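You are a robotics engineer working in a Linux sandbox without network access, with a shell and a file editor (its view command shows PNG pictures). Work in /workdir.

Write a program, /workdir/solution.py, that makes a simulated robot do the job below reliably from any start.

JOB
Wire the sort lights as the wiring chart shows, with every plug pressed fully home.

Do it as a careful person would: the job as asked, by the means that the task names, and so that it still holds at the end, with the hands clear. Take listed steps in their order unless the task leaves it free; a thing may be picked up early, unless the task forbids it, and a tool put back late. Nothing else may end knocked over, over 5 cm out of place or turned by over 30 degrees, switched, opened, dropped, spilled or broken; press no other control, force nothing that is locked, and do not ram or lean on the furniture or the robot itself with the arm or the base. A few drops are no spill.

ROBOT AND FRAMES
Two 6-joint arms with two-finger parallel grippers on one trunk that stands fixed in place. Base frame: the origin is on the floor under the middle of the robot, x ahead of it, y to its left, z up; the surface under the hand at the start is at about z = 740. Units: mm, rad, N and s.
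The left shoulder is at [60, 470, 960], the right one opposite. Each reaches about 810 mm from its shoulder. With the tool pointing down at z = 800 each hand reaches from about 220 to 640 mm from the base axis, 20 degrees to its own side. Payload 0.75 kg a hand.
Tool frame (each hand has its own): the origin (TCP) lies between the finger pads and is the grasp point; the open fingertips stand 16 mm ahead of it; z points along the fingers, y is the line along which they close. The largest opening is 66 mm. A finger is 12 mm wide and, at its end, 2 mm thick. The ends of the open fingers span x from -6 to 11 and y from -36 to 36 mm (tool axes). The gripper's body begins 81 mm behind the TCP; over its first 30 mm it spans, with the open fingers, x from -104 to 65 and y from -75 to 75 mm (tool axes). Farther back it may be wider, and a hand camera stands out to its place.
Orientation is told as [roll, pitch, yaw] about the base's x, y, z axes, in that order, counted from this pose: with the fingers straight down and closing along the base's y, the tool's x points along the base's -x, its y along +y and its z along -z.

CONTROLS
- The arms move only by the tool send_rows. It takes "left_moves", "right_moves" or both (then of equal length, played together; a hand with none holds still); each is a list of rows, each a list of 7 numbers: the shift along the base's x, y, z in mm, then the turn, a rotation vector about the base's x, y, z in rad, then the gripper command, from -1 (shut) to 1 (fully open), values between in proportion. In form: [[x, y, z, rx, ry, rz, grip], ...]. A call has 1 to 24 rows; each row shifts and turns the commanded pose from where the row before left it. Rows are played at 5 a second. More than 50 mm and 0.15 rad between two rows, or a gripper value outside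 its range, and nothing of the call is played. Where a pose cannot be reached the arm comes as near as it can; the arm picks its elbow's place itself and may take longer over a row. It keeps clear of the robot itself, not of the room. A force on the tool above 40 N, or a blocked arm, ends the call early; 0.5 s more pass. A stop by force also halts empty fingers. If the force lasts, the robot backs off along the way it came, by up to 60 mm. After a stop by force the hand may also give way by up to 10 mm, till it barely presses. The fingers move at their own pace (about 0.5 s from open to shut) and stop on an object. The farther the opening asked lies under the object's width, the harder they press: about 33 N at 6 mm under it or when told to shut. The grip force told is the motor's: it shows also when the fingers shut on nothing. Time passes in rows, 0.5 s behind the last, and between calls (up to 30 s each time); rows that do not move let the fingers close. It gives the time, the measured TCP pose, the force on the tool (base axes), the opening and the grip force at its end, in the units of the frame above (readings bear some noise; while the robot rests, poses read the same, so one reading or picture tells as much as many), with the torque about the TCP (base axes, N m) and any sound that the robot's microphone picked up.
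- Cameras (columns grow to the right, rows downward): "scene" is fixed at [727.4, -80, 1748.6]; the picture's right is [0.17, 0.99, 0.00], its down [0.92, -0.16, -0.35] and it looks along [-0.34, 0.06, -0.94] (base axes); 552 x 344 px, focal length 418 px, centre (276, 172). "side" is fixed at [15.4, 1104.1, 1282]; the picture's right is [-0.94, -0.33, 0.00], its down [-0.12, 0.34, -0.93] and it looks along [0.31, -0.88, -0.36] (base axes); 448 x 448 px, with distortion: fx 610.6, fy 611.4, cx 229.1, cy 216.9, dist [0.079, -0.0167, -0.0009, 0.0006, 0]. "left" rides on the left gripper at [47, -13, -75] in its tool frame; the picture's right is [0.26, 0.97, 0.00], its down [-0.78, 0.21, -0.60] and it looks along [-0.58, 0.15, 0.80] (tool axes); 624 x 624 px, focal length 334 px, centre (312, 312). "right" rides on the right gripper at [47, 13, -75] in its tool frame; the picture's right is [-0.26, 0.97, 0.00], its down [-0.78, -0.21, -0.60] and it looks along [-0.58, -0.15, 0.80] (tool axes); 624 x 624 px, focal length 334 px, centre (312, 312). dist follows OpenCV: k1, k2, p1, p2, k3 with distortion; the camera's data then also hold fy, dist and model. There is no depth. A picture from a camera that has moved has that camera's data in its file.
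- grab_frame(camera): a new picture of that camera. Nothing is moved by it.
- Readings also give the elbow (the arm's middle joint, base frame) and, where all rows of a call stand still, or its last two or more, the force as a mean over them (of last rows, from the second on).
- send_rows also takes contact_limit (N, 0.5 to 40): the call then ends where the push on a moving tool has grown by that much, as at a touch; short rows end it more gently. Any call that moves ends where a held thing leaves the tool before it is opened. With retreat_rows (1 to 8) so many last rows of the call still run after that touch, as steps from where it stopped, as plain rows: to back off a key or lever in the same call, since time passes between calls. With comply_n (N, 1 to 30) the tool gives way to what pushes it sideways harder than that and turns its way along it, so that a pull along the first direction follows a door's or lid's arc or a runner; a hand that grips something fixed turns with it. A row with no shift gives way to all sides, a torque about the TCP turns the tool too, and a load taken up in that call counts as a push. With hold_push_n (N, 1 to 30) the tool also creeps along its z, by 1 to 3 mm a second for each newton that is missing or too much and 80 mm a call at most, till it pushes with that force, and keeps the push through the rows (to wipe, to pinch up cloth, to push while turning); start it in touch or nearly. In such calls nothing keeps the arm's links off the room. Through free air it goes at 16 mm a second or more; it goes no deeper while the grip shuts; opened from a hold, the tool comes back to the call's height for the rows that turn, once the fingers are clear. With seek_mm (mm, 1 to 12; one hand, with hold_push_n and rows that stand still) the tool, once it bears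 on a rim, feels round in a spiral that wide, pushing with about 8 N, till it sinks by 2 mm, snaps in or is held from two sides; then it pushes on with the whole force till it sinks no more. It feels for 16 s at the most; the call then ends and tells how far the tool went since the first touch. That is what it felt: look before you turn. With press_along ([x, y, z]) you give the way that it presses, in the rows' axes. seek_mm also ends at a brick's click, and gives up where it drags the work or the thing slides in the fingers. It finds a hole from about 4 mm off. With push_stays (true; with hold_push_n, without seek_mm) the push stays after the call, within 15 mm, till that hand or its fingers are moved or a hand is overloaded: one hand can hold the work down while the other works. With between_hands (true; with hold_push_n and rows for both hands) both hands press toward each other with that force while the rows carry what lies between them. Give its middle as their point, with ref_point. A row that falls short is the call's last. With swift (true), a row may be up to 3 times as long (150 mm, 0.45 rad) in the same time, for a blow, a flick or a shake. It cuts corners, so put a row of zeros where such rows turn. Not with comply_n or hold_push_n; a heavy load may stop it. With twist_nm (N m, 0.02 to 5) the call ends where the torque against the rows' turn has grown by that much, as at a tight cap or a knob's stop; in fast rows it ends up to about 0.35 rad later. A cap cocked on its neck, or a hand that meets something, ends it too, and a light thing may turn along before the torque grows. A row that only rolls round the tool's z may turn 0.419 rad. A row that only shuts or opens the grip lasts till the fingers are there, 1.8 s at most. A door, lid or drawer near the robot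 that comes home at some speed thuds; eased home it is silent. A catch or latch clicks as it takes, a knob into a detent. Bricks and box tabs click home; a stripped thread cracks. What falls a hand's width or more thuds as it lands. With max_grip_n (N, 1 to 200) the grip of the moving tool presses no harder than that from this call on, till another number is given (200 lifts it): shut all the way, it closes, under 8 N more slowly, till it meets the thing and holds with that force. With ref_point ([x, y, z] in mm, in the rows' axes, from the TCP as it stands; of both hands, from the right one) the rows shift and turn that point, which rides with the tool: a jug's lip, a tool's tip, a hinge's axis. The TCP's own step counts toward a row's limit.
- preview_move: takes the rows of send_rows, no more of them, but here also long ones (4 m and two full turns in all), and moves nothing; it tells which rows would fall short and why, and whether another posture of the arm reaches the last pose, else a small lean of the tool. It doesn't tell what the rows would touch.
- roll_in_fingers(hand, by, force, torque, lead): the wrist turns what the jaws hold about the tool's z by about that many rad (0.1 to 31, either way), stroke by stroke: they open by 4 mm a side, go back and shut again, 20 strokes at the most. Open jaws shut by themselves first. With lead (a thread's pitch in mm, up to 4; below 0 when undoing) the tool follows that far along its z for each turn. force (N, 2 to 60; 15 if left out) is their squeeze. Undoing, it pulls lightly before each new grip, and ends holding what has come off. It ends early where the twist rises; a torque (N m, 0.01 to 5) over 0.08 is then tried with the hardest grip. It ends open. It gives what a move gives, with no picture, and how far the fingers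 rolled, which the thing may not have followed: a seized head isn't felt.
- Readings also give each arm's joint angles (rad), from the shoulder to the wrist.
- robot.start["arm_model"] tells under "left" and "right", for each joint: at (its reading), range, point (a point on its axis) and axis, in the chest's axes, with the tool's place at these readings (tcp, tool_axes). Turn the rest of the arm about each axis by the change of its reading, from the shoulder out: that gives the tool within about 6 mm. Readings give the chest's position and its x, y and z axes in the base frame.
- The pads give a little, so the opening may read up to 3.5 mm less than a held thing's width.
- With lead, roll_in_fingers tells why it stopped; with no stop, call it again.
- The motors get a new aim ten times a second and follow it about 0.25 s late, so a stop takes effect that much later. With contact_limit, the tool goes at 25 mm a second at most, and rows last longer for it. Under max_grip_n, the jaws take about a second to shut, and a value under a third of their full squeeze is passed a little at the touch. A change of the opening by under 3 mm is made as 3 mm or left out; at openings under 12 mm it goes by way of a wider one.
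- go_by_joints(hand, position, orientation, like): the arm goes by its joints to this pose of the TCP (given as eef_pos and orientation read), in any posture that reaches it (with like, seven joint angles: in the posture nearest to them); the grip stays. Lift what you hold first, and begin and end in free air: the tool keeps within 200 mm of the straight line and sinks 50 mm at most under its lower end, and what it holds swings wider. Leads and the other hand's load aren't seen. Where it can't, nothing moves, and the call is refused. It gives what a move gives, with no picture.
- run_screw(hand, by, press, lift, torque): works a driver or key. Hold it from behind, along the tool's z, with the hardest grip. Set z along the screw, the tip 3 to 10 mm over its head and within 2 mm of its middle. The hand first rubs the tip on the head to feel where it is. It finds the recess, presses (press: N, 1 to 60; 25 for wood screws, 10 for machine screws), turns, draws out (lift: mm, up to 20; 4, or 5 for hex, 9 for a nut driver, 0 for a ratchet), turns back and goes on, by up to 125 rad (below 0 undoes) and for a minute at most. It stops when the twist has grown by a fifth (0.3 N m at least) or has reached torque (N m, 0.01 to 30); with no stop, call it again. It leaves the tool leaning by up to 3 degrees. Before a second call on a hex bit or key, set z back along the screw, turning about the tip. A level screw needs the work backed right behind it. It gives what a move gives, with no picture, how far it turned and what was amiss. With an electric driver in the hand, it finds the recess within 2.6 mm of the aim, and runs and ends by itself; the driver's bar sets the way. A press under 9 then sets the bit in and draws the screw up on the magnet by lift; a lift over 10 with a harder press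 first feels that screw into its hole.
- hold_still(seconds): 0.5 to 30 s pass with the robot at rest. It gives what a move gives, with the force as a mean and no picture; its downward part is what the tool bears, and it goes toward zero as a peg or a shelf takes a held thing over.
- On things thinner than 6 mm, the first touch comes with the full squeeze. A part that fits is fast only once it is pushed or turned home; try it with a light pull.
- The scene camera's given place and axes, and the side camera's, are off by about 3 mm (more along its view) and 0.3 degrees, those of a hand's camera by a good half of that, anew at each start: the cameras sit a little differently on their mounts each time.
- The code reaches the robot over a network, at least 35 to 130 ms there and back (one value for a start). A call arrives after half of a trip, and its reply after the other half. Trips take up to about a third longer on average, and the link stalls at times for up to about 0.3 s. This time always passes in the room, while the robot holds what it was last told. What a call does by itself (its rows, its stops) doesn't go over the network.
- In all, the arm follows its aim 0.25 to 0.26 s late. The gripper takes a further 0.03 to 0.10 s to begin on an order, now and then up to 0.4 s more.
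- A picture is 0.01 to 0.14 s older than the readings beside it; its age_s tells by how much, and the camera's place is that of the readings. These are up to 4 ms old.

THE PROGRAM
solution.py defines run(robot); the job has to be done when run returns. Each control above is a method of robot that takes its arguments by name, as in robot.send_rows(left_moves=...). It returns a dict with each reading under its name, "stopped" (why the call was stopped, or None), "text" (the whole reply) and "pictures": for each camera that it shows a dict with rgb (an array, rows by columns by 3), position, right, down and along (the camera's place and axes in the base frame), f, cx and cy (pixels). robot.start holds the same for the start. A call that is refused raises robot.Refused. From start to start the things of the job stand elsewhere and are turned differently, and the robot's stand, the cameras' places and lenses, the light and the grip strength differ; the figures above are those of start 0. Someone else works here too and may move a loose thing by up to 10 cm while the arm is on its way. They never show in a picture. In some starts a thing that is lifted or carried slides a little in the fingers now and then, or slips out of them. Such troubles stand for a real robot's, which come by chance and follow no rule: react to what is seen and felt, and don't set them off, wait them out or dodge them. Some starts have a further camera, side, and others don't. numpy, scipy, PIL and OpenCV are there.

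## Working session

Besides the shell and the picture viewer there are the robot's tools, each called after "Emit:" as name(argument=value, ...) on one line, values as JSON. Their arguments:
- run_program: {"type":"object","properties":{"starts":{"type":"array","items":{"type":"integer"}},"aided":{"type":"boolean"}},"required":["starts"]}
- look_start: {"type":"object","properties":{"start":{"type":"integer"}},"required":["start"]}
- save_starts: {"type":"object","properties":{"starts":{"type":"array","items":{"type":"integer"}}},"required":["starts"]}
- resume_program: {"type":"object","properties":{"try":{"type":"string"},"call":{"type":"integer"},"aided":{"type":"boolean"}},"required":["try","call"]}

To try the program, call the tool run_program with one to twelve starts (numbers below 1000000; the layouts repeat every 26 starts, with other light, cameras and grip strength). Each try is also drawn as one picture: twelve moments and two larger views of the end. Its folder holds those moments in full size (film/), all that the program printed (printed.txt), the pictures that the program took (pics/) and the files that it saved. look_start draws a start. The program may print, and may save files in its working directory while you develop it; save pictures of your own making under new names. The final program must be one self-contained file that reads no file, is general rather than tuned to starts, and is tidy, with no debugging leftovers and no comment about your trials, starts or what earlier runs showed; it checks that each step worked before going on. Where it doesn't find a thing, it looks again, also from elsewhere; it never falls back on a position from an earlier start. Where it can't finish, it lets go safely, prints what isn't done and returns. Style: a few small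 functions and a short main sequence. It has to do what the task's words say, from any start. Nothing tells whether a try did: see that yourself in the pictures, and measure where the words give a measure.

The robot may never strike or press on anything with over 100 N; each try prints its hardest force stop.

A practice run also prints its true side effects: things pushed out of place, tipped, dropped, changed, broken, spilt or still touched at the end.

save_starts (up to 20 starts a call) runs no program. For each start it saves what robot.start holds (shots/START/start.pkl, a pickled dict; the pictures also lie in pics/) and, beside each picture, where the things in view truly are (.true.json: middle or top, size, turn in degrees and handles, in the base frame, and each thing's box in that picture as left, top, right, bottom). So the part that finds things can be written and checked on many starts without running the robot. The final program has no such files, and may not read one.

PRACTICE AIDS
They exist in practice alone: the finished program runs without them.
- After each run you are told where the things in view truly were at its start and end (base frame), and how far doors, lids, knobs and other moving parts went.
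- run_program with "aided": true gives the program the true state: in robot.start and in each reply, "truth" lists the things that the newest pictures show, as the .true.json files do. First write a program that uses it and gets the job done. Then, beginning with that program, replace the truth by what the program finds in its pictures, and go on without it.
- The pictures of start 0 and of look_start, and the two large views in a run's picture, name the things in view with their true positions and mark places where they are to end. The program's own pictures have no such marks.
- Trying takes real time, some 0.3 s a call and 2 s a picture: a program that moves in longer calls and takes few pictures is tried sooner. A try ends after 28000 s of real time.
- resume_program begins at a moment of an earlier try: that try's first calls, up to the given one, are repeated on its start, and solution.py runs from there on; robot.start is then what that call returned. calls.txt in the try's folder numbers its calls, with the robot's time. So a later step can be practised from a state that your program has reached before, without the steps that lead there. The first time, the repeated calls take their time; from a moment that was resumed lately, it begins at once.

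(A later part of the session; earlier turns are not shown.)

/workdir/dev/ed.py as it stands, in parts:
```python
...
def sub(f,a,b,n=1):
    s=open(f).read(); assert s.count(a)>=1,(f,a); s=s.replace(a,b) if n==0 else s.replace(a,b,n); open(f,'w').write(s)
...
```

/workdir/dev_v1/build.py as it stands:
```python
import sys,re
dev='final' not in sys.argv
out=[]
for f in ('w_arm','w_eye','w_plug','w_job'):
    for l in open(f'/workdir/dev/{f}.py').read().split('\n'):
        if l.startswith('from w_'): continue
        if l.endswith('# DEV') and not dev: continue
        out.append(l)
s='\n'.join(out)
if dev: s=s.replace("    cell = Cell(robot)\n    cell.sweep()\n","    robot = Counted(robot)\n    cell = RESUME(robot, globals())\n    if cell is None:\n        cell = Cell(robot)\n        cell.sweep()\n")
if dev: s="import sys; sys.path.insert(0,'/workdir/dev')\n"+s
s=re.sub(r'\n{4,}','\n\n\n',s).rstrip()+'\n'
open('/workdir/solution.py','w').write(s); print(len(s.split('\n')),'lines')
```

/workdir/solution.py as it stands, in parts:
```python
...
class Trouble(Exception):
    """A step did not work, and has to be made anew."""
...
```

```bash
cd /workdir && sed -n 900,1340p solution.py
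```

```text
        margin = min(margin, room([arm.q, q]) - 3)
        paths = [arm.swing(arm.q, q, hump + more) for more in (0, 40, 90, 160)]
        return next((path for path in paths if room(path) > margin), max(paths, key=room))

    def move(self, arm, q):
        """Bring an empty hand to a posture: straight by the joints where that is clear."""
        room = [self.clearance(*arm.forward(arm.q + t * (q - arm.q))[:2], True) for t in np.linspace(0, 1, 16)]
        if min(room) < min(30, room[0] - 3, room[-1] - 3) or not arm.jump(q):
            arm.travel(self.way(arm, q, 30, arches=True))

    def park(self, arm):
        place = parking_place(arm.sign)
        options = [q for roll in (0, 180) for q in arm.postures(place, tool_axes(25 * arm.sign, 10, roll))]
        self.move(arm, min(options, key=lambda q: np.abs(q - arm.q).sum()))
        self.busy = [each for each in self.busy if each is not arm]

    def go(self, arm, q):
        """Bring an empty hand to a posture, once the other arm is out of the way."""
        for other in [each for each in self.busy if each is not arm]:
            self.park(other)
        self.busy = [arm]
        self.move(arm, q)

    def viewpoints(self, arm, points, distance, wish):
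        """Cost, arm and posture of the ways in which the hand's camera can see these points."""
        mount, eye = self.eyes[arm.side], copy.copy(self.eyes[arm.side])
        for yaw, tilt, roll, low in itertools.product(range(-90, 91, 30), (-15, 5, 25, 45), (0, 180), (-0.12, -0.3)):
            R = tool_axes(yaw, tilt, roll)
            sight = R @ unit(np.array([low, -0.06 * arm.sign, 1]))
            eye.place, eye.axes = points.mean(0) - distance * sight, R @ mount.axes
            p = eye.place - R @ mount.place
            postures = [q for q in arm.postures(p, R) if roomy(q)]
            if postures and self.clearance(p, R) > 25:
                cost = 14 * (1 - eye.shows(points).mean()) + 4 * np.linalg.norm(sight - unit(wish))
                cost += 5 * ramp(self.clearance(p, R, True), 40, 0) + 1.5 * (arm not in self.busy)
                yield from ((cost + 0.7 * strain(q) + np.abs(q - arm.q).sum() / 4, arm, q) for q in postures)

    def look(self, points, distance, wish, arms):
        """A picture of these points, taken about along the wished direction with the fingers open."""
        options = [option for arm in arms for option in self.viewpoints(arm, points, distance, wish)]
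        if not options:
            raise Trouble('there is no place to look from')
        _, arm, q = min(options, key=COST)
        self.go(arm, q)
        if arm.opening < 60:
            arm.set_opening(66)
        return self.picture(arm)

    def look_for_plugs(self, points, distance, wish=-Z, arms=None):
        """The loose plugs on a patch of the bench; they replace what was remembered there."""
        def in_sight(plug):
            return view.shows(plug.middle() + CORNERS * [14, 14, 0]).all() and abs(plug.middle()[1] - ys.mean()) < 220

        view, row = self.look(points, distance, wish, arms or self.arms), self.survey.state[0]
        xs, ys = np.arange(row - 330, row - 10, 1.5), points[:, 1].mean() + np.arange(-240, 240, 1.5)
        found = [plug for kind in BODY for plug in spot_plugs(view, kind, xs, ys)
                 if in_sight(plug) and 35 < row - plug.middle()[0] < 300]
        self.loose = apart_from([old for old in self.loose if not in_sight(old)], found) + found
        return found

    def calibrate(self):
        """Let each hand see the row from postures that differ much, which brings out the errors of its joints."""
        def cost(option):
            return option[0] - 2.5 * min((np.linalg.norm(option[2] - old) for old in used), default=0)

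        for arm in self.arms:
            y = np.clip(-270 * arm.sign, self.socket('D IN')[1], self.socket('SCANNER DATA')[1])
            points, wish, used = patch(self.bench(-10, y) + (TOP - BENCH) * Z, 40, 100), 0.5 * X - Z, []
            options = [option for distance in (190, 260) for option in self.viewpoints(arm, points, distance, wish)]
            for _ in range(4):
                used.append(min(options, key=cost)[2])
                self.go(arm, used[-1])
                self.picture(arm)

    def sweep(self):
        """Look over the whole bench before the row."""
        for y in np.linspace(220, -460, 5) + self.survey.state[1]:
            self.look_for_plugs(patch(self.bench(135, y), 85, 115), 310, arms=[self.arms[int(y < 0)]])


# ---------------------------------------------------------------------------------------------------------------------
# Finding the plug that is to be seated next

# Where a lead's loose plug is looked for: distance before the row, aside from the seated one, and least merit.
SEARCH = ((100, 0, 1.5), (110, 120, 1.5), (110, -120, 1.5), (210, 0, 0.5), (70, 50, 0.5), (70, -50, 0.5),
          (130, 190, 0), (130, -190, 0))


def measured(cell, seen):
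    """The full pose of a spotted plug, from a closer look if need be; None if it is no plug."""
    plug = fit_lying([seen.view], seen)
    if plug.score < 0.6 or np.linalg.norm(plug.middle() - plug.view.place) > 330:
        again = [each for each in cell.look_for_plugs(patch(seen.middle(), 40, 40), 210)
                 if each.kind == seen.kind and same_place(each, seen, 20)]
        plug = max((fit_lying([each.view], each) for each in again), key=SCORE, default=None)
    if plug is None or plug.score < 0.45:
        cell.loose = apart_from(cell.loose, [seen], 8)
        return None
    return plug


def fellows(cell, plug):
    """The other loose plugs of the same kind."""
    return [other for other in apart_from(cell.loose, [plug]) if other.kind == plug.kind]


def cord_end(cell, plug):
    """Where a plug's cord is seen to lead: 1 onto the units, -1 to another loose plug, 0 out of sight."""
    path = trace_cord(plug.view, plug)
    for other in fellows(cell, plug):
        near = np.linalg.norm(plug.view.on_plane(path, BENCH + 7) - other.middle(), axis=1) < 8
        if near.argmax() > max(25, len(path) - 9):
            return -1
    return int(plug.view.on_plane(path, TOP)[:, 0].max() > cell.survey.state[0] + FRONT + 4)


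def partner_of(cell, plug):
    """The loose plug that lies abreast of this one, and so most likely belongs to its lead; or None."""
    def mismatch(other):
        along, aside, _ = (other.middle() - plug.middle()) @ plug.level_axes()
        return abs(along) + 0.2 * abs(aside) + 100 * np.linalg.norm(other.axes[:2, 0] - plug.axes[:2, 0])

    return min((other for other in fellows(cell, plug) if mismatch(other) < 70), key=mismatch, default=None)


def find_lead(cell, kind, names):
    """The plugs of the loose lead of this kind that lies nearest to these sockets."""
    def remoteness(plug):
        doubtful = plug.view is not None and plug.score < 1.05  # cords that lie side by side may look like a plug
        return abs(plug.middle()[1] - y) + 500 * doubtful

    def known():
        return sorted((plug for plug in cell.loose if plug.kind == kind), key=remoteness)

    y = np.mean([cell.socket(name)[1] for name in names])
    half_done = sum(KINDS[name] == kind for name in cell.seated) % 2
    for attempt in range(7):
        if not known() or attempt == 3:
            cell.sweep()
            continue
        nearest = known()[0]
        middle = (nearest.middle() + (partner_of(cell, nearest) or nearest).middle()) / 2
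        points = np.vstack([patch(middle - 40 * X, 70, 70), patch(nearest.middle(), 25, 25)])
        found = cell.look_for_plugs(points, 230 + 25 * (attempt % 4))
        cell.loose = [plug for plug in cell.loose if not (half_done and plug in found and cord_end(cell, plug) > 0)]
        left = known()
        if left and left[0] in found:
            plugs = [measured(cell, plug) for plug in left if plug in found and same_place(plug, left[0], 75)]
            if any(plugs):
                return [plug for plug in plugs if plug]
    raise Lost(f'no {kind} lead is found')


def in_disorder(cell):
    """Whether more link plugs have come or gone than the lead in work accounts for."""
    now, before = ([plug for plug in plugs if plug.kind == 'link'] for plugs in (cell.loose, cell.untouched))
    return len(apart_from(now, before) + apart_from(before, now)) > 2


def find_free_end(cell, kind, name):
    """The loose plug of the lead that sits in this socket; among leads that have moved, only a plain case counts."""
    def merit(plug):
        if kind != 'link':
            return 2 + plug.score
        expected = same_place(plug, cell.expected, 30) and plug.axes[:, 0] @ cell.expected.axes[:, 0] > 0.7
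        unmoved, paired = any(same_place(plug, old, 8) for old in cell.untouched), partner_of(cell, plug) is not None
        return 2 * cord_end(cell, plug) - plug.axes[0, 0] + 2 * expected - 4 * unmoved - paired

    likely, y = cell.expected.middle() + 15 * X, cell.socket(name)[1]
    elsewhere = [(cell.bench(before, y + aside), least) for before, aside, least in SEARCH]
    for middle, least in ((likely, 1.5), *elsewhere, (likely, -0.9)):
        found = [plug for plug in cell.look_for_plugs(patch(middle, 90, 100), 270, 0.2 * X - Z)
                 if plug.kind == kind and np.linalg.norm(plug.middle() - cell.socket(name)) < 340]
        least = 2.4 if in_disorder(cell) else least
        for seen in sorted((plug for plug in found if merit(plug) > least), key=merit, reverse=True):
            plug = measured(cell, seen)
            if plug:
                cell.expected = plug
                return [plug]
    raise Lost(f'the other end of the lead in {name} is not found')


# ---------------------------------------------------------------------------------------------------------------------
# Planning a grasp, and the way from it to a socket

GRIP_BACK, GRIP_AHEAD = 20.0, 8.5  # the grip lies so far behind the body's front face, and so far ahead of the TCP
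HOVER = 24.0  # height of the tip over a socket while the plug is measured
CORD_ASIDE = 60.0  # the cord of a plug that is held upright hangs so far to its side
UPRIGHT = np.c_[-Z, -Y, -X]  # the axes of a seated plug
TURNS = {'link': (0, 180), 'scanner': (0, 180), 'power': (0, -30, 30, -60, 60)}  # degrees at which a plug goes in
Grasp = namedtuple('Grasp', 'cost plug arm lean pose posture')


def held_pose(kind, lean, by_faces=False):
    """A plug in the fingers, leaning from their line toward the camera (degrees), held by its sides or its faces."""
    along = rot(np.radians(lean) * Y) @ Z
    wide = np.cross(along, -Y) if by_faces else -Y
    return Plug(kind, GRIP_AHEAD * Z + GRIP_BACK * along, np.c_[along, wide, np.cross(along, wide)])


def edgewise(held):
    """Whether the fingers hold a plug by its broad faces."""
    return abs(held.axes[1, 1]) < 0.7


def crooked(arm, held):
    """Whether the fingers have caught a plug by its corners."""
    return arm.opening > BODY[held.kind][1] - 0.2


def holds(arm):
    """Whether the shut fingers still have their plug."""
    return arm.opening > 9


def tool_for(held, place, axes):
    """The tool pose that puts a held plug at this place, with these axes."""
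    R = axes @ held.axes.T
    return place - R @ held.place, R


def drawn_back(pose, back, up=0):
    """A tool pose moved back along the fingers, and up."""
    p, R = pose
    return p - back * R[:, 2] + up * Z, R


def grasp_pose(plug, lean, skew):
    """The tool pose in which the fingers close level on a lying plug, turned from its line by skew (degrees)."""
    along = rot(np.radians(skew) * Z) @ plug.axes[:, 0]
    level, place = unit(np.cross(Z, along)), plug.at(-GRIP_BACK * X) + GRIP_BACK * along
    return tool_for(held_pose(plug.kind, lean), place, np.c_[along, level, np.cross(along, level)])


def seated_pose(cell, name, turn):
    """Place and axes of a plug that is home in this socket, turned by so many degrees."""
    return cell.socket(name), rot((cell.survey.state[3] + np.radians(turn)) * Z) @ UPRIGHT


def free_room(cell, places):
    """How far these places are from the other loose plugs and from the cords behind them."""
    clutter = np.array([other.at(-back * X) for other in cell.untouched for back in range(0, 181, 30)] + [9999 * X])
    return min(np.linalg.norm((clutter - place)[:, :2], axis=1).min() for place in places)


def dragged(cell, landing, name, share):
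    """The place on the bench that lies this share of the way from a landing place to a socket."""
    return landing + share * (cell.socket(name) - landing) * (X + Y)


def landing_place(cell, first, second):
    """A free place for the lead's other plug to come down, and to be dragged a little toward the first socket."""
    def merit(landing):
        places = [dragged(cell, landing, first, share) for share in (0, 0.25, 0.45)]
        y = places[1][1]
        astray, inward = abs(y - a - np.clip(b - a, -100, 100) / 2), max(0, 110 - y * np.sign(b))
        return min(free_room(cell, places), 75) - 0.25 * astray - 0.5 * inward

    a, b = cell.socket(first)[1], cell.socket(second)[1]
    return max((cell.bench(235, y) for y in cell.before_row(a + np.arange(-150, 151, 10))), key=merit)


def lifting(arm, held, pose, whole):
    """The poses that raise a plug from the bench, or its whole lead."""
    p, R = pose
    ways = (-10 * R[:, 2], 0), (30 * unit(shoulder(arm.sign) - p), 1)
    poses = [[(p + 60 * Z + way * (X + Y), rot(yaw * Z) @ R, cost + 4 * abs(yaw))
              for way, cost in ways for yaw in (0, -0.3, 0.3)]]
    if whole:
        poses.append([(np.r_[(p - back * R @ held.axes[:, 0])[:2], 1000], rot(angle * R[:, 1]) @ R,
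                       abs(back - 40) / 40 + abs(angle - 0.25)) for back in (0, 40, 90) for angle in (-0.3, 0.25, 0.6)])
    return poses


def trailing(arm, start, end):
    """The poses that let a hanging plug down from above a place, and trail its cord toward the end pose."""
    p, R = end
    stages = (start + 290 * Z, 1), (start + 240 * Z, 1), ((start + p) / 2 * (X + Y) + 10 * X + 940 * Z, 2)
    return [[(place - 50 * pitch * X, rot(yaw * Z) @ rot(pitch * Y) @ R, weight * (pitch + abs(yaw)))
             for pitch in (0, 0.35, 0.7) for yaw in (0, 0.5 * arm.sign)] for place, weight in stages]


def entries(cell, arm, held, names):
    """Cost, socket and turn of the ways in which this hand can push its plug home."""
    for name, turn in itertools.product(names, TURNS[held.kind]):
        home = tool_for(held, *seated_pose(cell, name, turn))
        strains = [strain(q) for q in arm.postures(*home) if roomy(q)]
        if strains and cell.clearance(*home) > (3.5 if edgewise(held) else 2):
            outer = abs(cell.socket(name)[1]) > min(abs(cell.socket(other)[1]) for other in names)
            yield 1.5 * min(strains) + 2 * (1 - unit(home[1][:2, 2])[0]) + 1.5 * outer, name, turn


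def plan_carry(cell, arm, held, pose, names, start=None):
    """Postures, socket, turn and landing place of the best way from the pose of a grasp to above a socket; or None."""
    def way(between):
        poses = lifting(arm, held, pose, whole) + between + [[(*hover, 0)]]
        return route(arm, [[(*pose, 0)]] + poses) if start is None else route(arm, poses, start)

    def way_with_cord_at(side):
        cost, keys = way(trailing(arm, landing - side * arm.sign * CORD_ASIDE * Y, hover))
        roll = (keys[3] - keys[2])[[3, 5]].sum() if keys else 0  # the cord falls to the side to which the hand rolls
        return cost + 9 * (roll * side < 0), keys

    whole = len(names) == 2
    for _, name, turn in sorted(entries(cell, arm, held, names)):
        hover = drawn_back(tool_for(held, *seated_pose(cell, name, turn)), 0, HOVER + SHELL[held.kind][0])
        landing = landing_place(cell, name, *set(names) - {name}) if whole else None
        _, keys = min(map(way_with_cord_at, (1, -1)), key=COST) if whole else way([])
        if keys:
            return keys, name, turn, landing
    return None


def crowding(plug):
    """How much of other leads lies where the fingers have to go."""
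    clutter = np.maximum.reduce([lead_mask(plug.view, kind) for kind in BODY])
    beside = [(a - GRIP_BACK, k * (BODY[plug.kind][1] / 2 + b), -4)
              for a in range(-9, 10, 3) for b in (6, 8, 10, 12) for k in (1, -1)]
    return float(sample(clutter, plug.view.project(plug.at(np.array(beside)))).mean())


def grasps(cell, plug, arm):
    """Every way for this arm to take a plug; ways that have failed cost more."""
    crowd, earlier = 12 * crowding(plug), [old for old in cell.tried if same_place(old.plug, plug, 12)]
    for lean, skew in itertools.product(range(44, 125, 4), (0, -12, 12)):
        pose = grasp_pose(plug, lean, skew)
        near = drawn_back(pose, 32, 6)
        room = min(cell.clearance(*pose), cell.clearance(*near))
        failed = sum(2 + 2 * (old.arm is arm and abs(lean - old.lean) < 7) for old in earlier)
        cost = crowd + failed + abs(skew) / 3 + ((lean - 56) / 10) ** 2 + 3 * ramp(room, 15, 3)
        for q in arm.postures(*pose) if room > 3 else []:
            if roomy(q) and arm.straight(q, *near):
                yield Grasp(cost + strain(q), plug, arm, lean, pose, q)


def plan_grasp(cell, plugs, names):
    """The grasp that leads best to one of the sockets or, failing that, lets the plug be laid elsewhere."""
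    options = []
    for plug, arm in itertools.product(plugs, cell.arms):
        for grasp in grasps(cell, plug, arm):
            held = held_pose(plug.kind, grasp.lean)
            options.append((grasp.cost + 12, grasp, None))
            options += [(grasp.cost + cost, grasp, held) for cost, *_ in sorted(entries(cell, arm, held, names))[:1]]
    for _, grasp, held in sorted(options, key=COST):
        if held is None or plan_carry(cell, grasp.arm, held, grasp.pose, names):
            return grasp
    raise Trouble('no hand can take the plug')

# ---------------------------------------------------------------------------------------------------------------------
# Taking a plug up, and laying it down

def found_again(view, plug):
    """The plug as a near view shows it, which may be some way from where it was expected."""
    found, span = fit_lying([plug.view, view], plug), np.arange(-60, 60, 1.5)
    if found.score < 0.62:
        spotted = spot_plugs(view, plug.kind, plug.middle()[0] + span, plug.middle()[1] + span)
        found = max([found] + [fit_lying([view], seen) for seen in spotted if same_place(seen, plug, 22)], key=SCORE)
    if found.score < 0.45 or not same_place(found, plug, 22) or unit(found.axes[:2, 0]) @ unit(plug.axes[:2, 0]) < 0.93:
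        raise Trouble('the plug is not where it was seen')
    return found


def hemmed_in(cell, plug):
    """Whether a plug lies among the cords that hang from the units."""
    beside = np.array([(a, BODY[plug.kind][1] / 2 + b, 0) for a in range(-17, 8, 2) for b in (4, 6, 8, 10)])
    sides = plug.middle() + np.array([beside, beside * [1, -1, 1]]) @ plug.level_axes().T
    cords = sample(lead_mask(plug.view, 'link'), plug.view.project(sides)).mean(1).max()
    return cell.survey.state[0] - plug.middle()[0] < 80 and cords > 0.15


def come_near(cell, grasp, names):
    """Look at the plug from just above it, and amend the grasp by what that shows."""
    def cost(other):
        on_side = plug.kind != 'power' and abs(plug.axes[2, 1]) > 0.75
        useless = not any(entries(cell, arm, held_pose(plug.kind, other.lean, on_side), names))
        return other.cost + abs(other.lean - grasp.lean) / 5 + 5 * useless

    arm, opening = grasp.arm, BODY[grasp.plug.kind][1] + 18
    near = arm.solve(*drawn_back(grasp.pose, 32, 6), grasp.posture)
    high = arm.solve(*drawn_back(grasp.pose, 50, 45), grasp.posture)
    cell.go(arm, near if high is None or np.abs(high - near).max() > 1 else high)
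    arm.grip = opening / 33 - 1
    arm.travel(arm.swing(arm.q, near))
    if abs(arm.opening - opening) > 4:
        arm.set_opening(opening)
    plug = found_again(cell.picture(arm), grasp.plug)
    if len(names) == 1 and hemmed_in(cell, plug) and apart_from([plug], [old.plug for old in cell.tried[-6:]], 25):
        raise Lost('the plug lies among the cords of other leads')
    options = [other for other in grasps(cell, plug, arm) if arm.straight(arm.q, *drawn_back(other.pose, 22))]
    if not options:
        raise Trouble('the hand cannot take the plug as it lies')
    return min(options, key=cost)


def descend(arm, p, R):
    """Bring the open fingers down round a lying plug; one that lands on something else is spread to wipe it aside."""
    floor = BENCH - 16 * R[2, 2] + 6 * abs(R[2, 0])
    p = np.r_[p[:2], max(p[2], floor)]
    arm.line(p - 22 * R[:, 2], R, 8)
    arm.line(p - 12 * R[:, 2], R, 6)
    arm.settle(0 * Z, p - 9 * R[:, 2], R, 1.3, 3)
    try:
        arm.line(p - (1.5 if p[2] < floor + 1.5 else 0) * Z, R, 4)
    except Trouble as trouble:
        arm.set_opening(min(arm.opening + 30, 66))
        raise Trouble('the fingers do not come down beside the plug') from trouble


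def pick(cell, grasp, names):
    """Take a plug, and tell how it sits in the fingers."""
    arm, (_, width, thickness) = grasp.arm, BODY[grasp.plug.kind]
    try:
        grasp = come_near(cell, grasp, names)
    finally:
        cell.tried.append(grasp)
    descend(arm, *grasp.pose)
    p, R = arm.pose()
    arm.set_opening(0)
    taken = grasp.plug.carried(-R.T @ p, R.T)
    lean = np.degrees(np.arctan2(taken.axes[0, 0], taken.axes[2, 0]))
    if not thickness - 3.5 < arm.opening < np.hypot(width, thickness) + 2:
        raise Trouble('the fingers do not hold the plug')
    held = held_pose(taken.kind, lean, width > thickness and arm.opening < (width + thickness) / 2 - 1.3)
    held.place = taken.place * [1, 0, 1]
    return held


def resting_places(cell, kind, names, anchor, y, far):
    """Cost and pose of the places near y where a plug could lie flat for a hand that reaches one of the sockets."""
    def takes(arm, pose):
        return any(roomy(q) and strain(q) < 2.5 for q in arm.postures(*pose)) and cell.clearance(*pose) > 8

    grips = [(arm, lean) for arm in cell.arms for lean in (48, 56, 64, 72)
             if any(entries(cell, arm, held_pose(kind, lean), names))]
    if anchor:
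        spots = itertools.product((205, 175, 145), cell.before_row(y + np.arange(-180, 181, 30)), (180, 145, 215))
    else:
        spots = itertools.product((150, 120, 90), cell.before_row(y + np.arange(-480, 481, 20)), (0, -25, 25))
    for before, across, heading in spots:
        plug = cell.lying(kind, before, across, heading)
```

```bash
cd /workdir && sed -n 1340,1780p solution.py
```

```text
        plug = cell.lying(kind, before, across, heading)
        if not anchor or np.linalg.norm(plug.place - cell.socket(anchor)) < 250:
            doubt = np.mean([not any(takes(arm, grasp_pose(plug, lean, skew)) for arm, lean in grips)
                             for skew in (-40, -18, 0, 18, 40)])
            crowd = ramp(free_room(cell, [plug.place, plug.at(-40 * X)]), 55, 15)
            astray = abs(across - y) / 70 + abs(before - (205 if far else 145)) / 30 + 2 * abs(plug.axes[1, 0])
            failed = sum(same_place(old.plug, plug, 30) for old in cell.tried[-6:])
            yield 12 * doubt + 5 * crowd + astray + failed + np.random.rand(), plug


def resting_poses(cell, held, plug):
    """Tool poses that set a held plug down there, and their costs; one held edgewise is tipped either way by turns."""
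    slants = [(pitch, 0, pitch / 20) for pitch in (0, 15, 30)]
    if edgewise(held):
        slants = [(pitch, 90 + way * tip, cost + 5 * ((way > 0) == cell.turnovers % 2))
                  for pitch, tip, cost in ((35, 65, 0), (25, 57, 0), (12, 50, 8), (12, 42, 16)) for way in (-1, 1)]
    for pitch, roll, cost in slants:
        tipped = Plug(held.kind, plug.place, plug.axes @ rot(np.radians(pitch) * Y) @ rot(np.radians(roll) * X))
        p, R = tool_for(held, plug.place + (BENCH + 4 - tipped.lowest()) * Z, tipped.axes)
        if cell.clearance(p, R) > 2:
            yield p, R, cost


def stretching(cell, anchor, plug, p, R):
    """The poses that draw a seated lead nearly straight before its plug is laid, so that the cord's bend lies flat."""
    out = (plug.place - cell.socket(anchor)) * (X + Y)
    reaches = 295, 270, 245, np.linalg.norm(out)
    return [[(p + 50 * Z + unit(out) * reach - out, R, (295 - reach) / 20) for reach in reaches]]


def plan_rest(cell, arm, held, names, anchor, origin):
    """Pose of the plug, postures and last tool pose of the best way to lay it down; else of the way back to origin."""
    awry = anchor and (edgewise(held) or crooked(arm, held))
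    y, options = np.mean([cell.socket(name)[1] for name in (*names, anchor) if name]), []
    if not anchor:
        y = np.clip(y, origin[0][1] - 80, origin[0][1] + 80)
    for cost, plug in sorted(resting_places(cell, held.kind, names, anchor, y, awry), key=COST):
        if options and cost > min(map(COST, options)):
            break
        for p, R, more in resting_poses(cell, held, plug):
            poses = lifting(arm, held, arm.pose(), False) + (stretching(cell, anchor, plug, p, R) if awry else [])
            way, keys = route(arm, poses + [[(p + 45 * Z, R, 0)], [(p, R, 0)]], arm.q)
            if keys:
                options.append((cost + more + 0.5 * way, plug, keys[1:-1], (p, R)))
    if options:
        return min(options, key=COST)[1:]
    _, keys = route(arm, [[(*drawn_back(origin, 0, 30), 0)]], arm.q)
    return held.carried(*origin), keys[1:], drawn_back(origin, 0, 3)


def lay_down(cell, arm, held, names, anchor, origin):
    """Put the plug flat on the bench where a hand can take it to its socket; if hindered, at least off the units."""
    plug, keys, pose = plan_rest(cell, arm, held, names, anchor, origin)
    cell.loose, cell.expected, cell.turnovers = cell.loose + [plug], plug, cell.turnovers + edgewise(held)
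    try:
        for q in keys:
            arm.travel(cell.way(arm, q, 15))
        arm.line(*pose, 10)
    except Trouble:
        p, R = arm.pose()
        arm.creep(np.minimum(p, cell.bench(110, p[1]) + 50 * Z), R)
    arm.set_opening(BODY[held.kind][1] + 14)
    arm.back_off(40, 30)


# ---------------------------------------------------------------------------------------------------------------------
# Seating a plug

FINGER_CORNER = np.array([10.0, 0.0, 16.0])  # in tool axes; it presses on a plug's back
HOME_GAP = 0.45  # the most that may be seen between a plug's body and its unit
PROBES = (  # where the tip is set down, ahead of and aside from the socket as seen, after each new picture
    ((0, 0), (-2, 0), (2, 0)), ((-1, 1.6), (1, -1.6), (-4, 0), (4, 0)), ((-1, -1.6), (1, 1.6), (0, 0), (-6, 0), (6, 0)))


def held_in_view(arm, view, held):
    """Measure the plug in the fingers, where it may have slid or turned."""
    def fit(spread, aheads, pitches):
        starts = [np.array([ahead, 0, 0, 0, pitch, 0])[order] for ahead in aheads for pitch in pitches]
        return fit_near(view, held.carried(p, R), np.array(spread)[order], starts)

    (p, R), order = arm.pose(), [0, 2, 1, 3, 5, 4] if edgewise(held) else [0, 1, 2, 3, 4, 5]
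    found = fit([3, 1.5, 3, 0.02, 0.08, 0.02], [0], [-0.08, 0, 0.08])
    if found.score < 0.38:
        slid = fit([8, 1.5, 5, 0.03, 0.4, 0.03], [-7, 0, 7], [-0.35, 0, 0.35])
        found = slid if slid.score > found.score + 0.09 else found
    return found.carried(-R.T @ p, R.T)


def socket_in_view(cell, view, name, turn=0):
    """Place of the socket and axes for its plug, as this picture shows them."""
    place, axes = seated_pose(cell, name, turn)
    if view.change is None:
        return place, axes
    seen_from, back = view.place + view.change[:3], rot(-view.change[3:])
    return view.place + back @ (place - seen_from), back @ axes


def depth_in(arm, held, socket):
    """How far the held plug's tip has sunk under the socket's mouth."""
    return socket[2] - held.carried(*arm.pose()).tip()[2]


def probe(arm, held, socket, goal, R):
    """Set the tip down at the goal and press; tells whether the plug has gone in."""
    tip, length = held.tip(), SHELL[held.kind][0]
    arm.line(goal + 10 * Z - R @ tip, R, 6)
    arm.line(goal + 4 * Z - R @ tip, R, 3)
    arm.settle(tip, goal + 2 * Z, R, 0.7)
    arm.nudge(tip, goal - 2 * Z, R)
    for force, least in ((6, -3), (11, 0.14 * length), (14, 0.25 * length), (17, 0.35 * length), (19, 0)):
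        arm.push(tip, force)
        depth = depth_in(arm, held, socket)
        if arm.snapped or depth > 0.7 * length:
            break
        if depth < least:
            arm.push(tip, 0)
            return False
    return True


def insert(cell, arm, held, name, turn):
    """From above the socket: line the plug up and feel it into the hole."""
    arm.snapped = False
    for offsets in PROBES:
        view = cell.picture(arm)
        held = held_in_view(arm, view, held)
        socket, axes = socket_in_view(cell, view, name, turn)
        home, R = tool_for(held, socket, axes)
        if held.score < 0.2 or cell.clearance(home, R) < 0:
            raise Trouble('the plug sits badly in the fingers')
        ahead = unit(R[:, 2] * (X + Y))
        try:
            for forth, aside in offsets:
                if probe(arm, held, socket, socket + forth * ahead + aside * np.cross(Z, ahead), R):
                    return
            arm.line(home + (HOVER + SHELL[held.kind][0]) * Z, R, 8)
        except Trouble:
            if not holds(arm) or depth_in(arm, held, socket) < 2:
                raise
            return  # the plug sticks in the hole
    raise Trouble(f'the plug does not find the socket {name}')


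def let_go(arm, kind):
    """Ease off, open the fingers a little and draw them back."""
    if arm.aim is not None:
        arm.push(0 * Z, 0)
    arm.set_opening(BODY[kind][1] + 13)
    arm.back_off(50, 14)


def standing(cell, view, name):
    """The plug that stands in a socket and how high it is above home; None if there is none."""
    kind, (socket, axes) = KINDS[name], socket_in_view(cell, view, name)
    plug = fit_near(view, Plug(kind, socket + 2 * Z, axes), np.array([6, 0.8, 0.6, 0.05, 0.05, 0.03]),
                    [(sink, 0, 0, 0, 0, 0) for sink in (2, -2, -6)])
    filled = sample(lead_mask(view, kind), view.project(plug.middle() + CORNERS * [4, 3, 9])).mean()
    plug.place[2] = max(plug.place[2], socket[2])
    return (plug, plug.place[2] - socket[2]) if filled + plug.score > 0.85 else (None, np.inf)


def press_back(arm, plug, gap, R):
    """Push on a standing plug's back with a fingertip on either side of its cord, and rock it till it snaps."""
    def height():
        p, A = arm.pose()
        return (p + A @ FINGER_CORNER - back)[2] + gap

    def press(force, aside=0 * X):
        if height() < -5:
            raise Trouble('the fingers have slid off the plug')
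        arm.push(FINGER_CORNER, force, aside)

    back = plug.at(-BODY[plug.kind][0] * X)
    arm.line(back + 7 * Z - R @ (FINGER_CORNER + 25 * Z), R, 12)
    arm.line(back + 7 * Z - R @ FINGER_CORNER, R, 8)
    arm.settle(FINGER_CORNER, back + 3 * Z, R, 0.9)
    arm.set_opening(8)
    arm.nudge(FINGER_CORNER, back - Z, R)
    for force in (7, 13, 18, 22, 24, 26, 28, 30, 31):
        before = height()
        press(force)
        if (arm.snapped and force > 22 or arm.force > 32) and before - height() < 0.4:
            break
    for size, way in itertools.product((6, 10), (Y, -Y, X, -X)):
        snapped = arm.snapped
        press(force - 2 * (arm.force > 32), size * way * (not snapped))
        if snapped:
            return


def still_standing(cell, view, name):
    """The plug in a socket and its gap; a socket that looks empty from farther away too is noted as such."""
    cell.home.discard(name)
    plug, gap = standing(cell, view, name)
    if plug:
        return plug, gap
    if standing(cell, cell.picture(come_before(cell, name, 100)[0]), name)[0]:
        raise Trouble(f'the plug in {name} is hidden from near by')
    del cell.seated[name]
    raise Trouble(f'the plug has not stayed in {name}')


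def press_home(cell, arm, name):
    """With the open hand just before a socket: press its plug till it has been heard to snap and is seen to be home."""
    (plug, gap), R = still_standing(cell, cell.picture(arm), name), arm.pose()[1]
    for presses in range(1, 5):
        try:
            press_back(arm, plug, gap, R)
        except Trouble as trouble:
            print(f'pressing in {name}: {trouble}')
        cell.seated[name] = arm.snapped
        let_go(arm, plug.kind)
        plug, gap = still_standing(cell, cell.picture(arm), name)
        if arm.snapped and gap < HOME_GAP + 0.7 * presses:
            cell.home.add(name)
            return


def draw_free(cell, arm):
    """Raise a lead gently till it hangs clear of all others; tells whether it has come free."""
    p, R = arm.pose()
    for pitch, yaw in itertools.product((0, -0.5, -1, 0.5), (0, 0.6, -0.6)):
        top = cell.bench(200, p[1]) + 470 * Z, rot(yaw * arm.sign * Z) @ rot(pitch * Y) @ R
        path = arm.straight(arm.q, *top)
        if path and all(map(roomy, path)):
            return arm.creep(*top)
    return False


def seat(cell, arm, held, names, anchor):
    """Bring the held plug to one of these sockets and press it home, or at least lay it where that can be done.

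    anchor is the socket in which the lead's other plug sits, if any.
    """
    origin = arm.pose()
    try:
        plan = None if crooked(arm, held) else plan_carry(cell, arm, held, origin, names, arm.q)
        if plan is None:
            raise Trouble('this hand cannot bring the plug to its socket as it holds it')
        keys, name, turn, landing = plan
        if not anchor:
            cell.expected = cell.lying(held.kind, 165, dragged(cell, landing, name, 0.25)[1], 180)
        for q in keys[1:]:
            aloft = not anchor and q is keys[3] and draw_free(cell, arm)
            arm.travel(cell.way(arm, q, 15, 120 if aloft else 30 if anchor and q is keys[-1] else 0))
        insert(cell, arm, held, name, turn)
    except Trouble:
        if holds(arm):
            lay_down(cell, arm, held, names, anchor, origin)
        elif not anchor:
            cell.loose = [plug for plug in cell.loose if plug.kind != held.kind]
        raise
    cell.seated[name] = arm.snapped
    let_go(arm, held.kind)
    press_home(cell, arm, name)


def come_before(cell, name, distance):
    """Bring an open hand so far before a seated plug; gives the arm and the turn with which it would hold the plug."""
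    held, opening = held_pose(KINDS[name], 56), BODY[KINDS[name]][1] + 13
    options = [(cost, turn, arm) for arm in cell.arms for cost, _, turn in entries(cell, arm, held, [name])]
    _, turn, arm = min(options, key=COST, default=(0, 0, cell.arms[int(cell.socket(name)[1] < 0)]))
    postures = arm.postures(*drawn_back(tool_for(held, *seated_pose(cell, name, turn)), distance, 14))
    if not postures:
        raise Trouble(f'no hand reaches {name}')
    cell.go(arm, min(postures, key=lambda q: strain(q) + 0.2 * np.abs(q - arm.q).sum()))
    if abs(arm.opening - opening) > 5:
        arm.set_opening(opening)
    return arm, turn


def pull_out(arm, held, p, R):
    """Take a seated plug in this pose, and pull till it is out."""
    arm.line(p - 16 * R[:, 2], R, 8)
    arm.settle(0 * Z, p - 12 * R[:, 2], R, 1.0, 4)
    arm.line(p, R, 4)
    arm.set_opening(0)
    for force, way in zip(range(6, 39, 2), itertools.cycle((Y, X, -Y, -X))):
        with contextlib.suppress(Trouble):  # the call may be stopped as the plug gives
            arm.push(held.tip(), -force, 3 * way * (force > 20))
        if arm.pose()[0][2] > p[2] + SHELL[held.kind][0]:
            return
    raise Trouble('the plug does not come out')


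# ---------------------------------------------------------------------------------------------------------------------
# The job

CHART = [  # the wiring chart: the kind of each lead, and its two sockets
    ('link', 'B OUT', 'C IN'), ('link', 'C OUT', 'D IN'), ('link', 'D OUT', 'BUZZER IN'), ('link', 'A OUT', 'B IN'),
    ('link', 'CONTROLLER OUT', 'A IN'), ('scanner', 'SCANNER DATA', 'CONTROLLER DATA'),
    ('power', 'POWER DC', 'CONTROLLER DC')]
KINDS = {name: kind for kind, *names in CHART for name in names}


def progress(cell, names):
    """Those of a lead's sockets that are still empty, and the one that is not."""
    waiting = [name for name in names if name not in cell.seated]
    return waiting, next((name for name in names if name in cell.seated), None)


def plug_in(cell, kind, names, anchor):
    """Find a plug for one of these sockets, take it and seat it."""
    grasp = plan_grasp(cell, find_free_end(cell, kind, anchor) if anchor else find_lead(cell, kind, names), names)
    plug = grasp.plug
    cell.untouched = apart_from(cell.loose, [plug] if anchor else [plug, partner_of(cell, plug) or plug])
    held = pick(cell, grasp, names)
    cell.loose = list(cell.untouched)
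    seat(cell, grasp.arm, held, names, anchor)


def plug_anew(cell, name):
    """Pull a seated plug out and seat it again; that also lays its lead's other plug afresh, if this is loose."""
    arm, turn = come_before(cell, name, 50)
    view, held = cell.picture(arm), held_pose(KINDS[name], 56)
    still_standing(cell, view, name)
    pull_out(arm, held, *tool_for(held, *socket_in_view(cell, view, name, turn)))
    del cell.seated[name]
    cell.untouched = list(cell.loose)
    seat(cell, arm, held, *progress(cell, next(names for _, *names in CHART if name in names)))


def press_again(cell, name, gap):
    """Go back to a plug that was seen with this gap and press it home; if it will not go, plug it in anew."""
    arm, _ = come_before(cell, name, 50)
    arm.snapped = cell.seated[name] and min(gap, standing(cell, cell.picture(arm), name)[1]) < 2.5
    press_home(cell, arm, name)
    if name not in cell.home:
        plug_anew(cell, name)


def work_free(cell, arm):
    """Lift a hand gently. While a cord holds it back: give the cord slack, turn the hand another way, and try again."""
    p, R = arm.pose()
    loops = [np.mean([cell.socket(name)[1] for name in names]) for _, *names in CHART if not progress(cell, names)[0]]
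    toward = np.clip(min((y - p[1] for y in loops), key=abs, default=0), -100, 100)
    slack, heading = cell.bench(75, p[1] + toward) + 85 * Z, np.degrees(np.arctan2(-R[0, 1], R[1, 1]))
    for yaw, tilt in ((0, 0), (70, 0), (0, 30), (-70, 0), (0, -30), (90, 30), (0, 0), (-90, 30), (0, 0)):
        p, R = arm.pose()
        if arm.creep(p + (parking_place(arm.sign) - p) * [0.3, 0.3, 1], R):
            arm.hindered = False
            return
        arm.creep((arm.pose()[0] + slack) / 2, R)
        arm.creep(slack, tool_axes(heading + yaw, tilt))
    raise Caught(f'something holds the {arm.side} hand fast')


def recover(cell, task, trouble):
    """Say what went wrong, open the hand that was at work and lift it clear."""
    print(f'{task}: {trouble}')
    for arm in cell.busy:
        try:
            arm.set_opening(max(arm.opening, 32))
            if arm.pose()[0][2] < 900:
                arm.back_off(35, 40)
        except Trouble as further:
            print(f'lifting the {arm.side} hand: {further}')
        if arm.hindered:
            work_free(cell, arm)


def survey_bench(cell):
    """Learn the errors of the arms, and where the leads lie."""
    for step in (cell.calibrate, cell.sweep):
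        for _ in range(3):
            try:
                step()
                break
            except MISHAPS as trouble:
                recover(cell, 'looking over the bench', trouble)


def connect(cell, kind, names):
    """Put the two plugs of one lead into these sockets."""
    failures = 0
    for _ in range(24):
        waiting, anchor = progress(cell, names)
        if not waiting:
            return
        try:
            if anchor and failures >= 7:
                failures = 0
                plug_anew(cell, anchor)
            else:
                plug_in(cell, kind, waiting, anchor)
            failures = 0
        except MISHAPS as trouble:
            failures += 7 if isinstance(trouble, Lost) else 1
            recover(cell, ' - '.join(names), trouble)
            if isinstance(trouble, Lost) and not anchor:
                return


def check_row(cell):
    """Look along the seated plugs, and see to those that are not home."""
    view, faced = None, np.inf
    for name in sorted(cell.seated, key=SOCKETS.get):
        box = cell.socket(name) + 15 * Z + CORNERS * [7, 9, 15]
        try:
            if abs(SOCKETS[name] - faced) > 60 or sample(view.free, view.project(box)).min() < 1:
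                view, faced = cell.picture(come_before(cell, name, 100)[0]), SOCKETS[name]
            _, gap = standing(cell, view, name)
            if gap > HOME_GAP or name not in cell.home:
                press_again(cell, name, gap)
        except MISHAPS as trouble:
            recover(cell, name, trouble)


def wire(cell):
    """Connect all leads, and go over them again while a plug is not home."""
    for _ in range(3):
        for kind, *names in CHART:
            connect(cell, kind, names)
        check_row(cell)
        if len(cell.home) == len(SOCKETS):
            return


def finish(cell):
    """Take both hands clear, and say what is not done."""
    for arm in cell.arms:
        try:
            if arm.hindered:
                work_free(cell, arm)
            cell.park(arm)
        except (Trouble, Caught) as trouble:
            print(f'parking the {arm.side} arm: {trouble}')
    missing = ', '.join(name for name in SOCKETS if name not in cell.home)
    print(f'Not done: no plug is home in {missing}.' if missing else 'All leads are wired and their plugs are home.')


def run(robot):
    cell = Cell(robot)
    try:
        survey_bench(cell)
        wire(cell)
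    except Caught as trouble:
        print(f'The job is left: {trouble}.')
    finish(cell)
```

```bash
cd /workdir && grep -n -B3 "^# Taking a plug up" dev/*.py | head -20; cat dev/ed.py; cat dev/build.py
```

```text
dev/w_job.py-270-    raise Trouble('no hand can take the plug')
dev/w_job.py-271-
dev/w_job.py-272-# ---------------------------------------------------------------------------------------------------------------------
dev/w_job.py:273:# Taking a plug up, and laying it down
import re
def sub(f,a,b,n=1):
    s=open(f).read(); assert s.count(a)>=1,(f,a); s=s.replace(a,b) if n==0 else s.replace(a,b,n); open(f,'w').write(s)
def func(f,name,new,indent=''):
    s=open(f).read()
    m=re.search(r'^'+indent+r'def '+name+r'\(.*?(?=^'+(indent+r'def |^class |^def ' if indent else r'def |^class |^[A-Z_]+ = ')+r'|\Z)',s,re.S|re.M); assert m,name
    tail=re.search(r'\n*\Z',m.group(0)).group(0)
    open(f,'w').write(s[:m.start()]+new.strip('\n')+tail+s[m.end():])
import sys,re
dev='final' not in sys.argv
out=[]
for f in ('w_arm','w_eye','w_plug','w_cell','w_job'):
    for l in open(f'/workdir/dev/{f}.py').read().split('\n'):
        if l.startswith('from w_'): continue
        if l.endswith('# DEV') and not dev: continue
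        out.append(l)
s='\n'.join(out)
if dev: s=s.replace("    cell = Cell(robot)\n    try:\n        survey_bench(cell)\n","    robot = Counted(robot)\n    old = RESUME(robot, globals())\n    cell = old or Cell(robot)\n    try:\n        old or survey_bench(cell)\n")
if dev: s="import sys; sys.path.insert(0,'/workdir/dev')\n"+s
s=re.sub(r'\n{4,}','\n\n\n',s).rstrip()+'\n'
open('/workdir/solution.py','w').write(s); print(len(s.split('\n')),'lines')
```

```bash
cd /workdir/dev && PYTHONPATH=. python3 - <<'E'
from ed import *
sub('w_job.py',"    raise Trouble('no hand can take the plug')\n\n# ---","    raise Trouble('no hand can take the plug')\n\n\n# ---")
E
cd /workdir && python3 dev/build.py final && python3 - <<'E'
import ast,builtins,re
src=open('/workdir/solution.py').read()
t=ast.parse(src)
defs=set()
for n in t.body:
    if isinstance(n,(ast.FunctionDef,ast.ClassDef)): defs.add(n.name)
    if isinstance(n,ast.Assign):
        for tg in n.targets:
            for x in ast.walk(tg):
                if isinstance(x,ast.Name): defs.add(x.id)
    if isinstance(n,(ast.Import,ast.ImportFrom)):
        for a in n.names: defs.add(a.asname or a.name)
for d in sorted(defs):
    if len(re.findall(r'\b'+d+r'\b',src))<2: print('unused',d)
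for n in ast.walk(t):
    if isinstance(n,ast.ClassDef):
        for m in n.body:
            if isinstance(m,ast.FunctionDef) and not m.name.startswith('__') and len(re.findall(r'\.'+m.name+r'\b',src))<1: print('unused method',m.name)
import symtable
def walk(tab):
    for s in tab.get_symbols():
        if s.is_global() and s.is_referenced() and s.get_name() not in defs and not hasattr(builtins,s.get_name()): print('undefined',tab.get_name(),s.get_name())
        if tab.get_type()=='function' and s.is_local() and s.is_assigned() and not s.is_referenced() and s.get_name()!='_' and not any(s.get_name() in [x.get_name() for x in c.get_symbols() if x.is_free()] for c in tab.get_children()): print('unused local',tab.get_name(),s.get_name())
    for c in tab.get_children(): walk(c)
walk(symtable.symtable(src,'s','exec'))
E
cp solution.py /workdir/final_043.py.txt; cp -r dev dev_v10; ls
```

```text
1780 lines
unused run
undefined top z
undefined top xs
undefined top ys
undefined top x
undefined top y
undefined top kind
undefined top names
undefined top name
unused local inverse M
unused local register normals
unused local register bare
unused local spot_plugs mask
unused local unhidden margin
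unused local clearance reach
unused local park place
unused local look_for_plugs in_sight
unused local look_for_plugs xs
unused local calibrate points
unused local calibrate wish
unused local find_lead half_done
unused local find_free_end y
unused local trailing R
unused local trailing place
unused local trailing weight
unused local resting_places grips
dev
dev_v1
dev_v10
dev_v2
dev_v3
dev_v4
dev_v5
dev_v6
dev_v7
dev_v8
dev_v9
final_043.py.txt
pics
runs
shots
solution.py
start0
```

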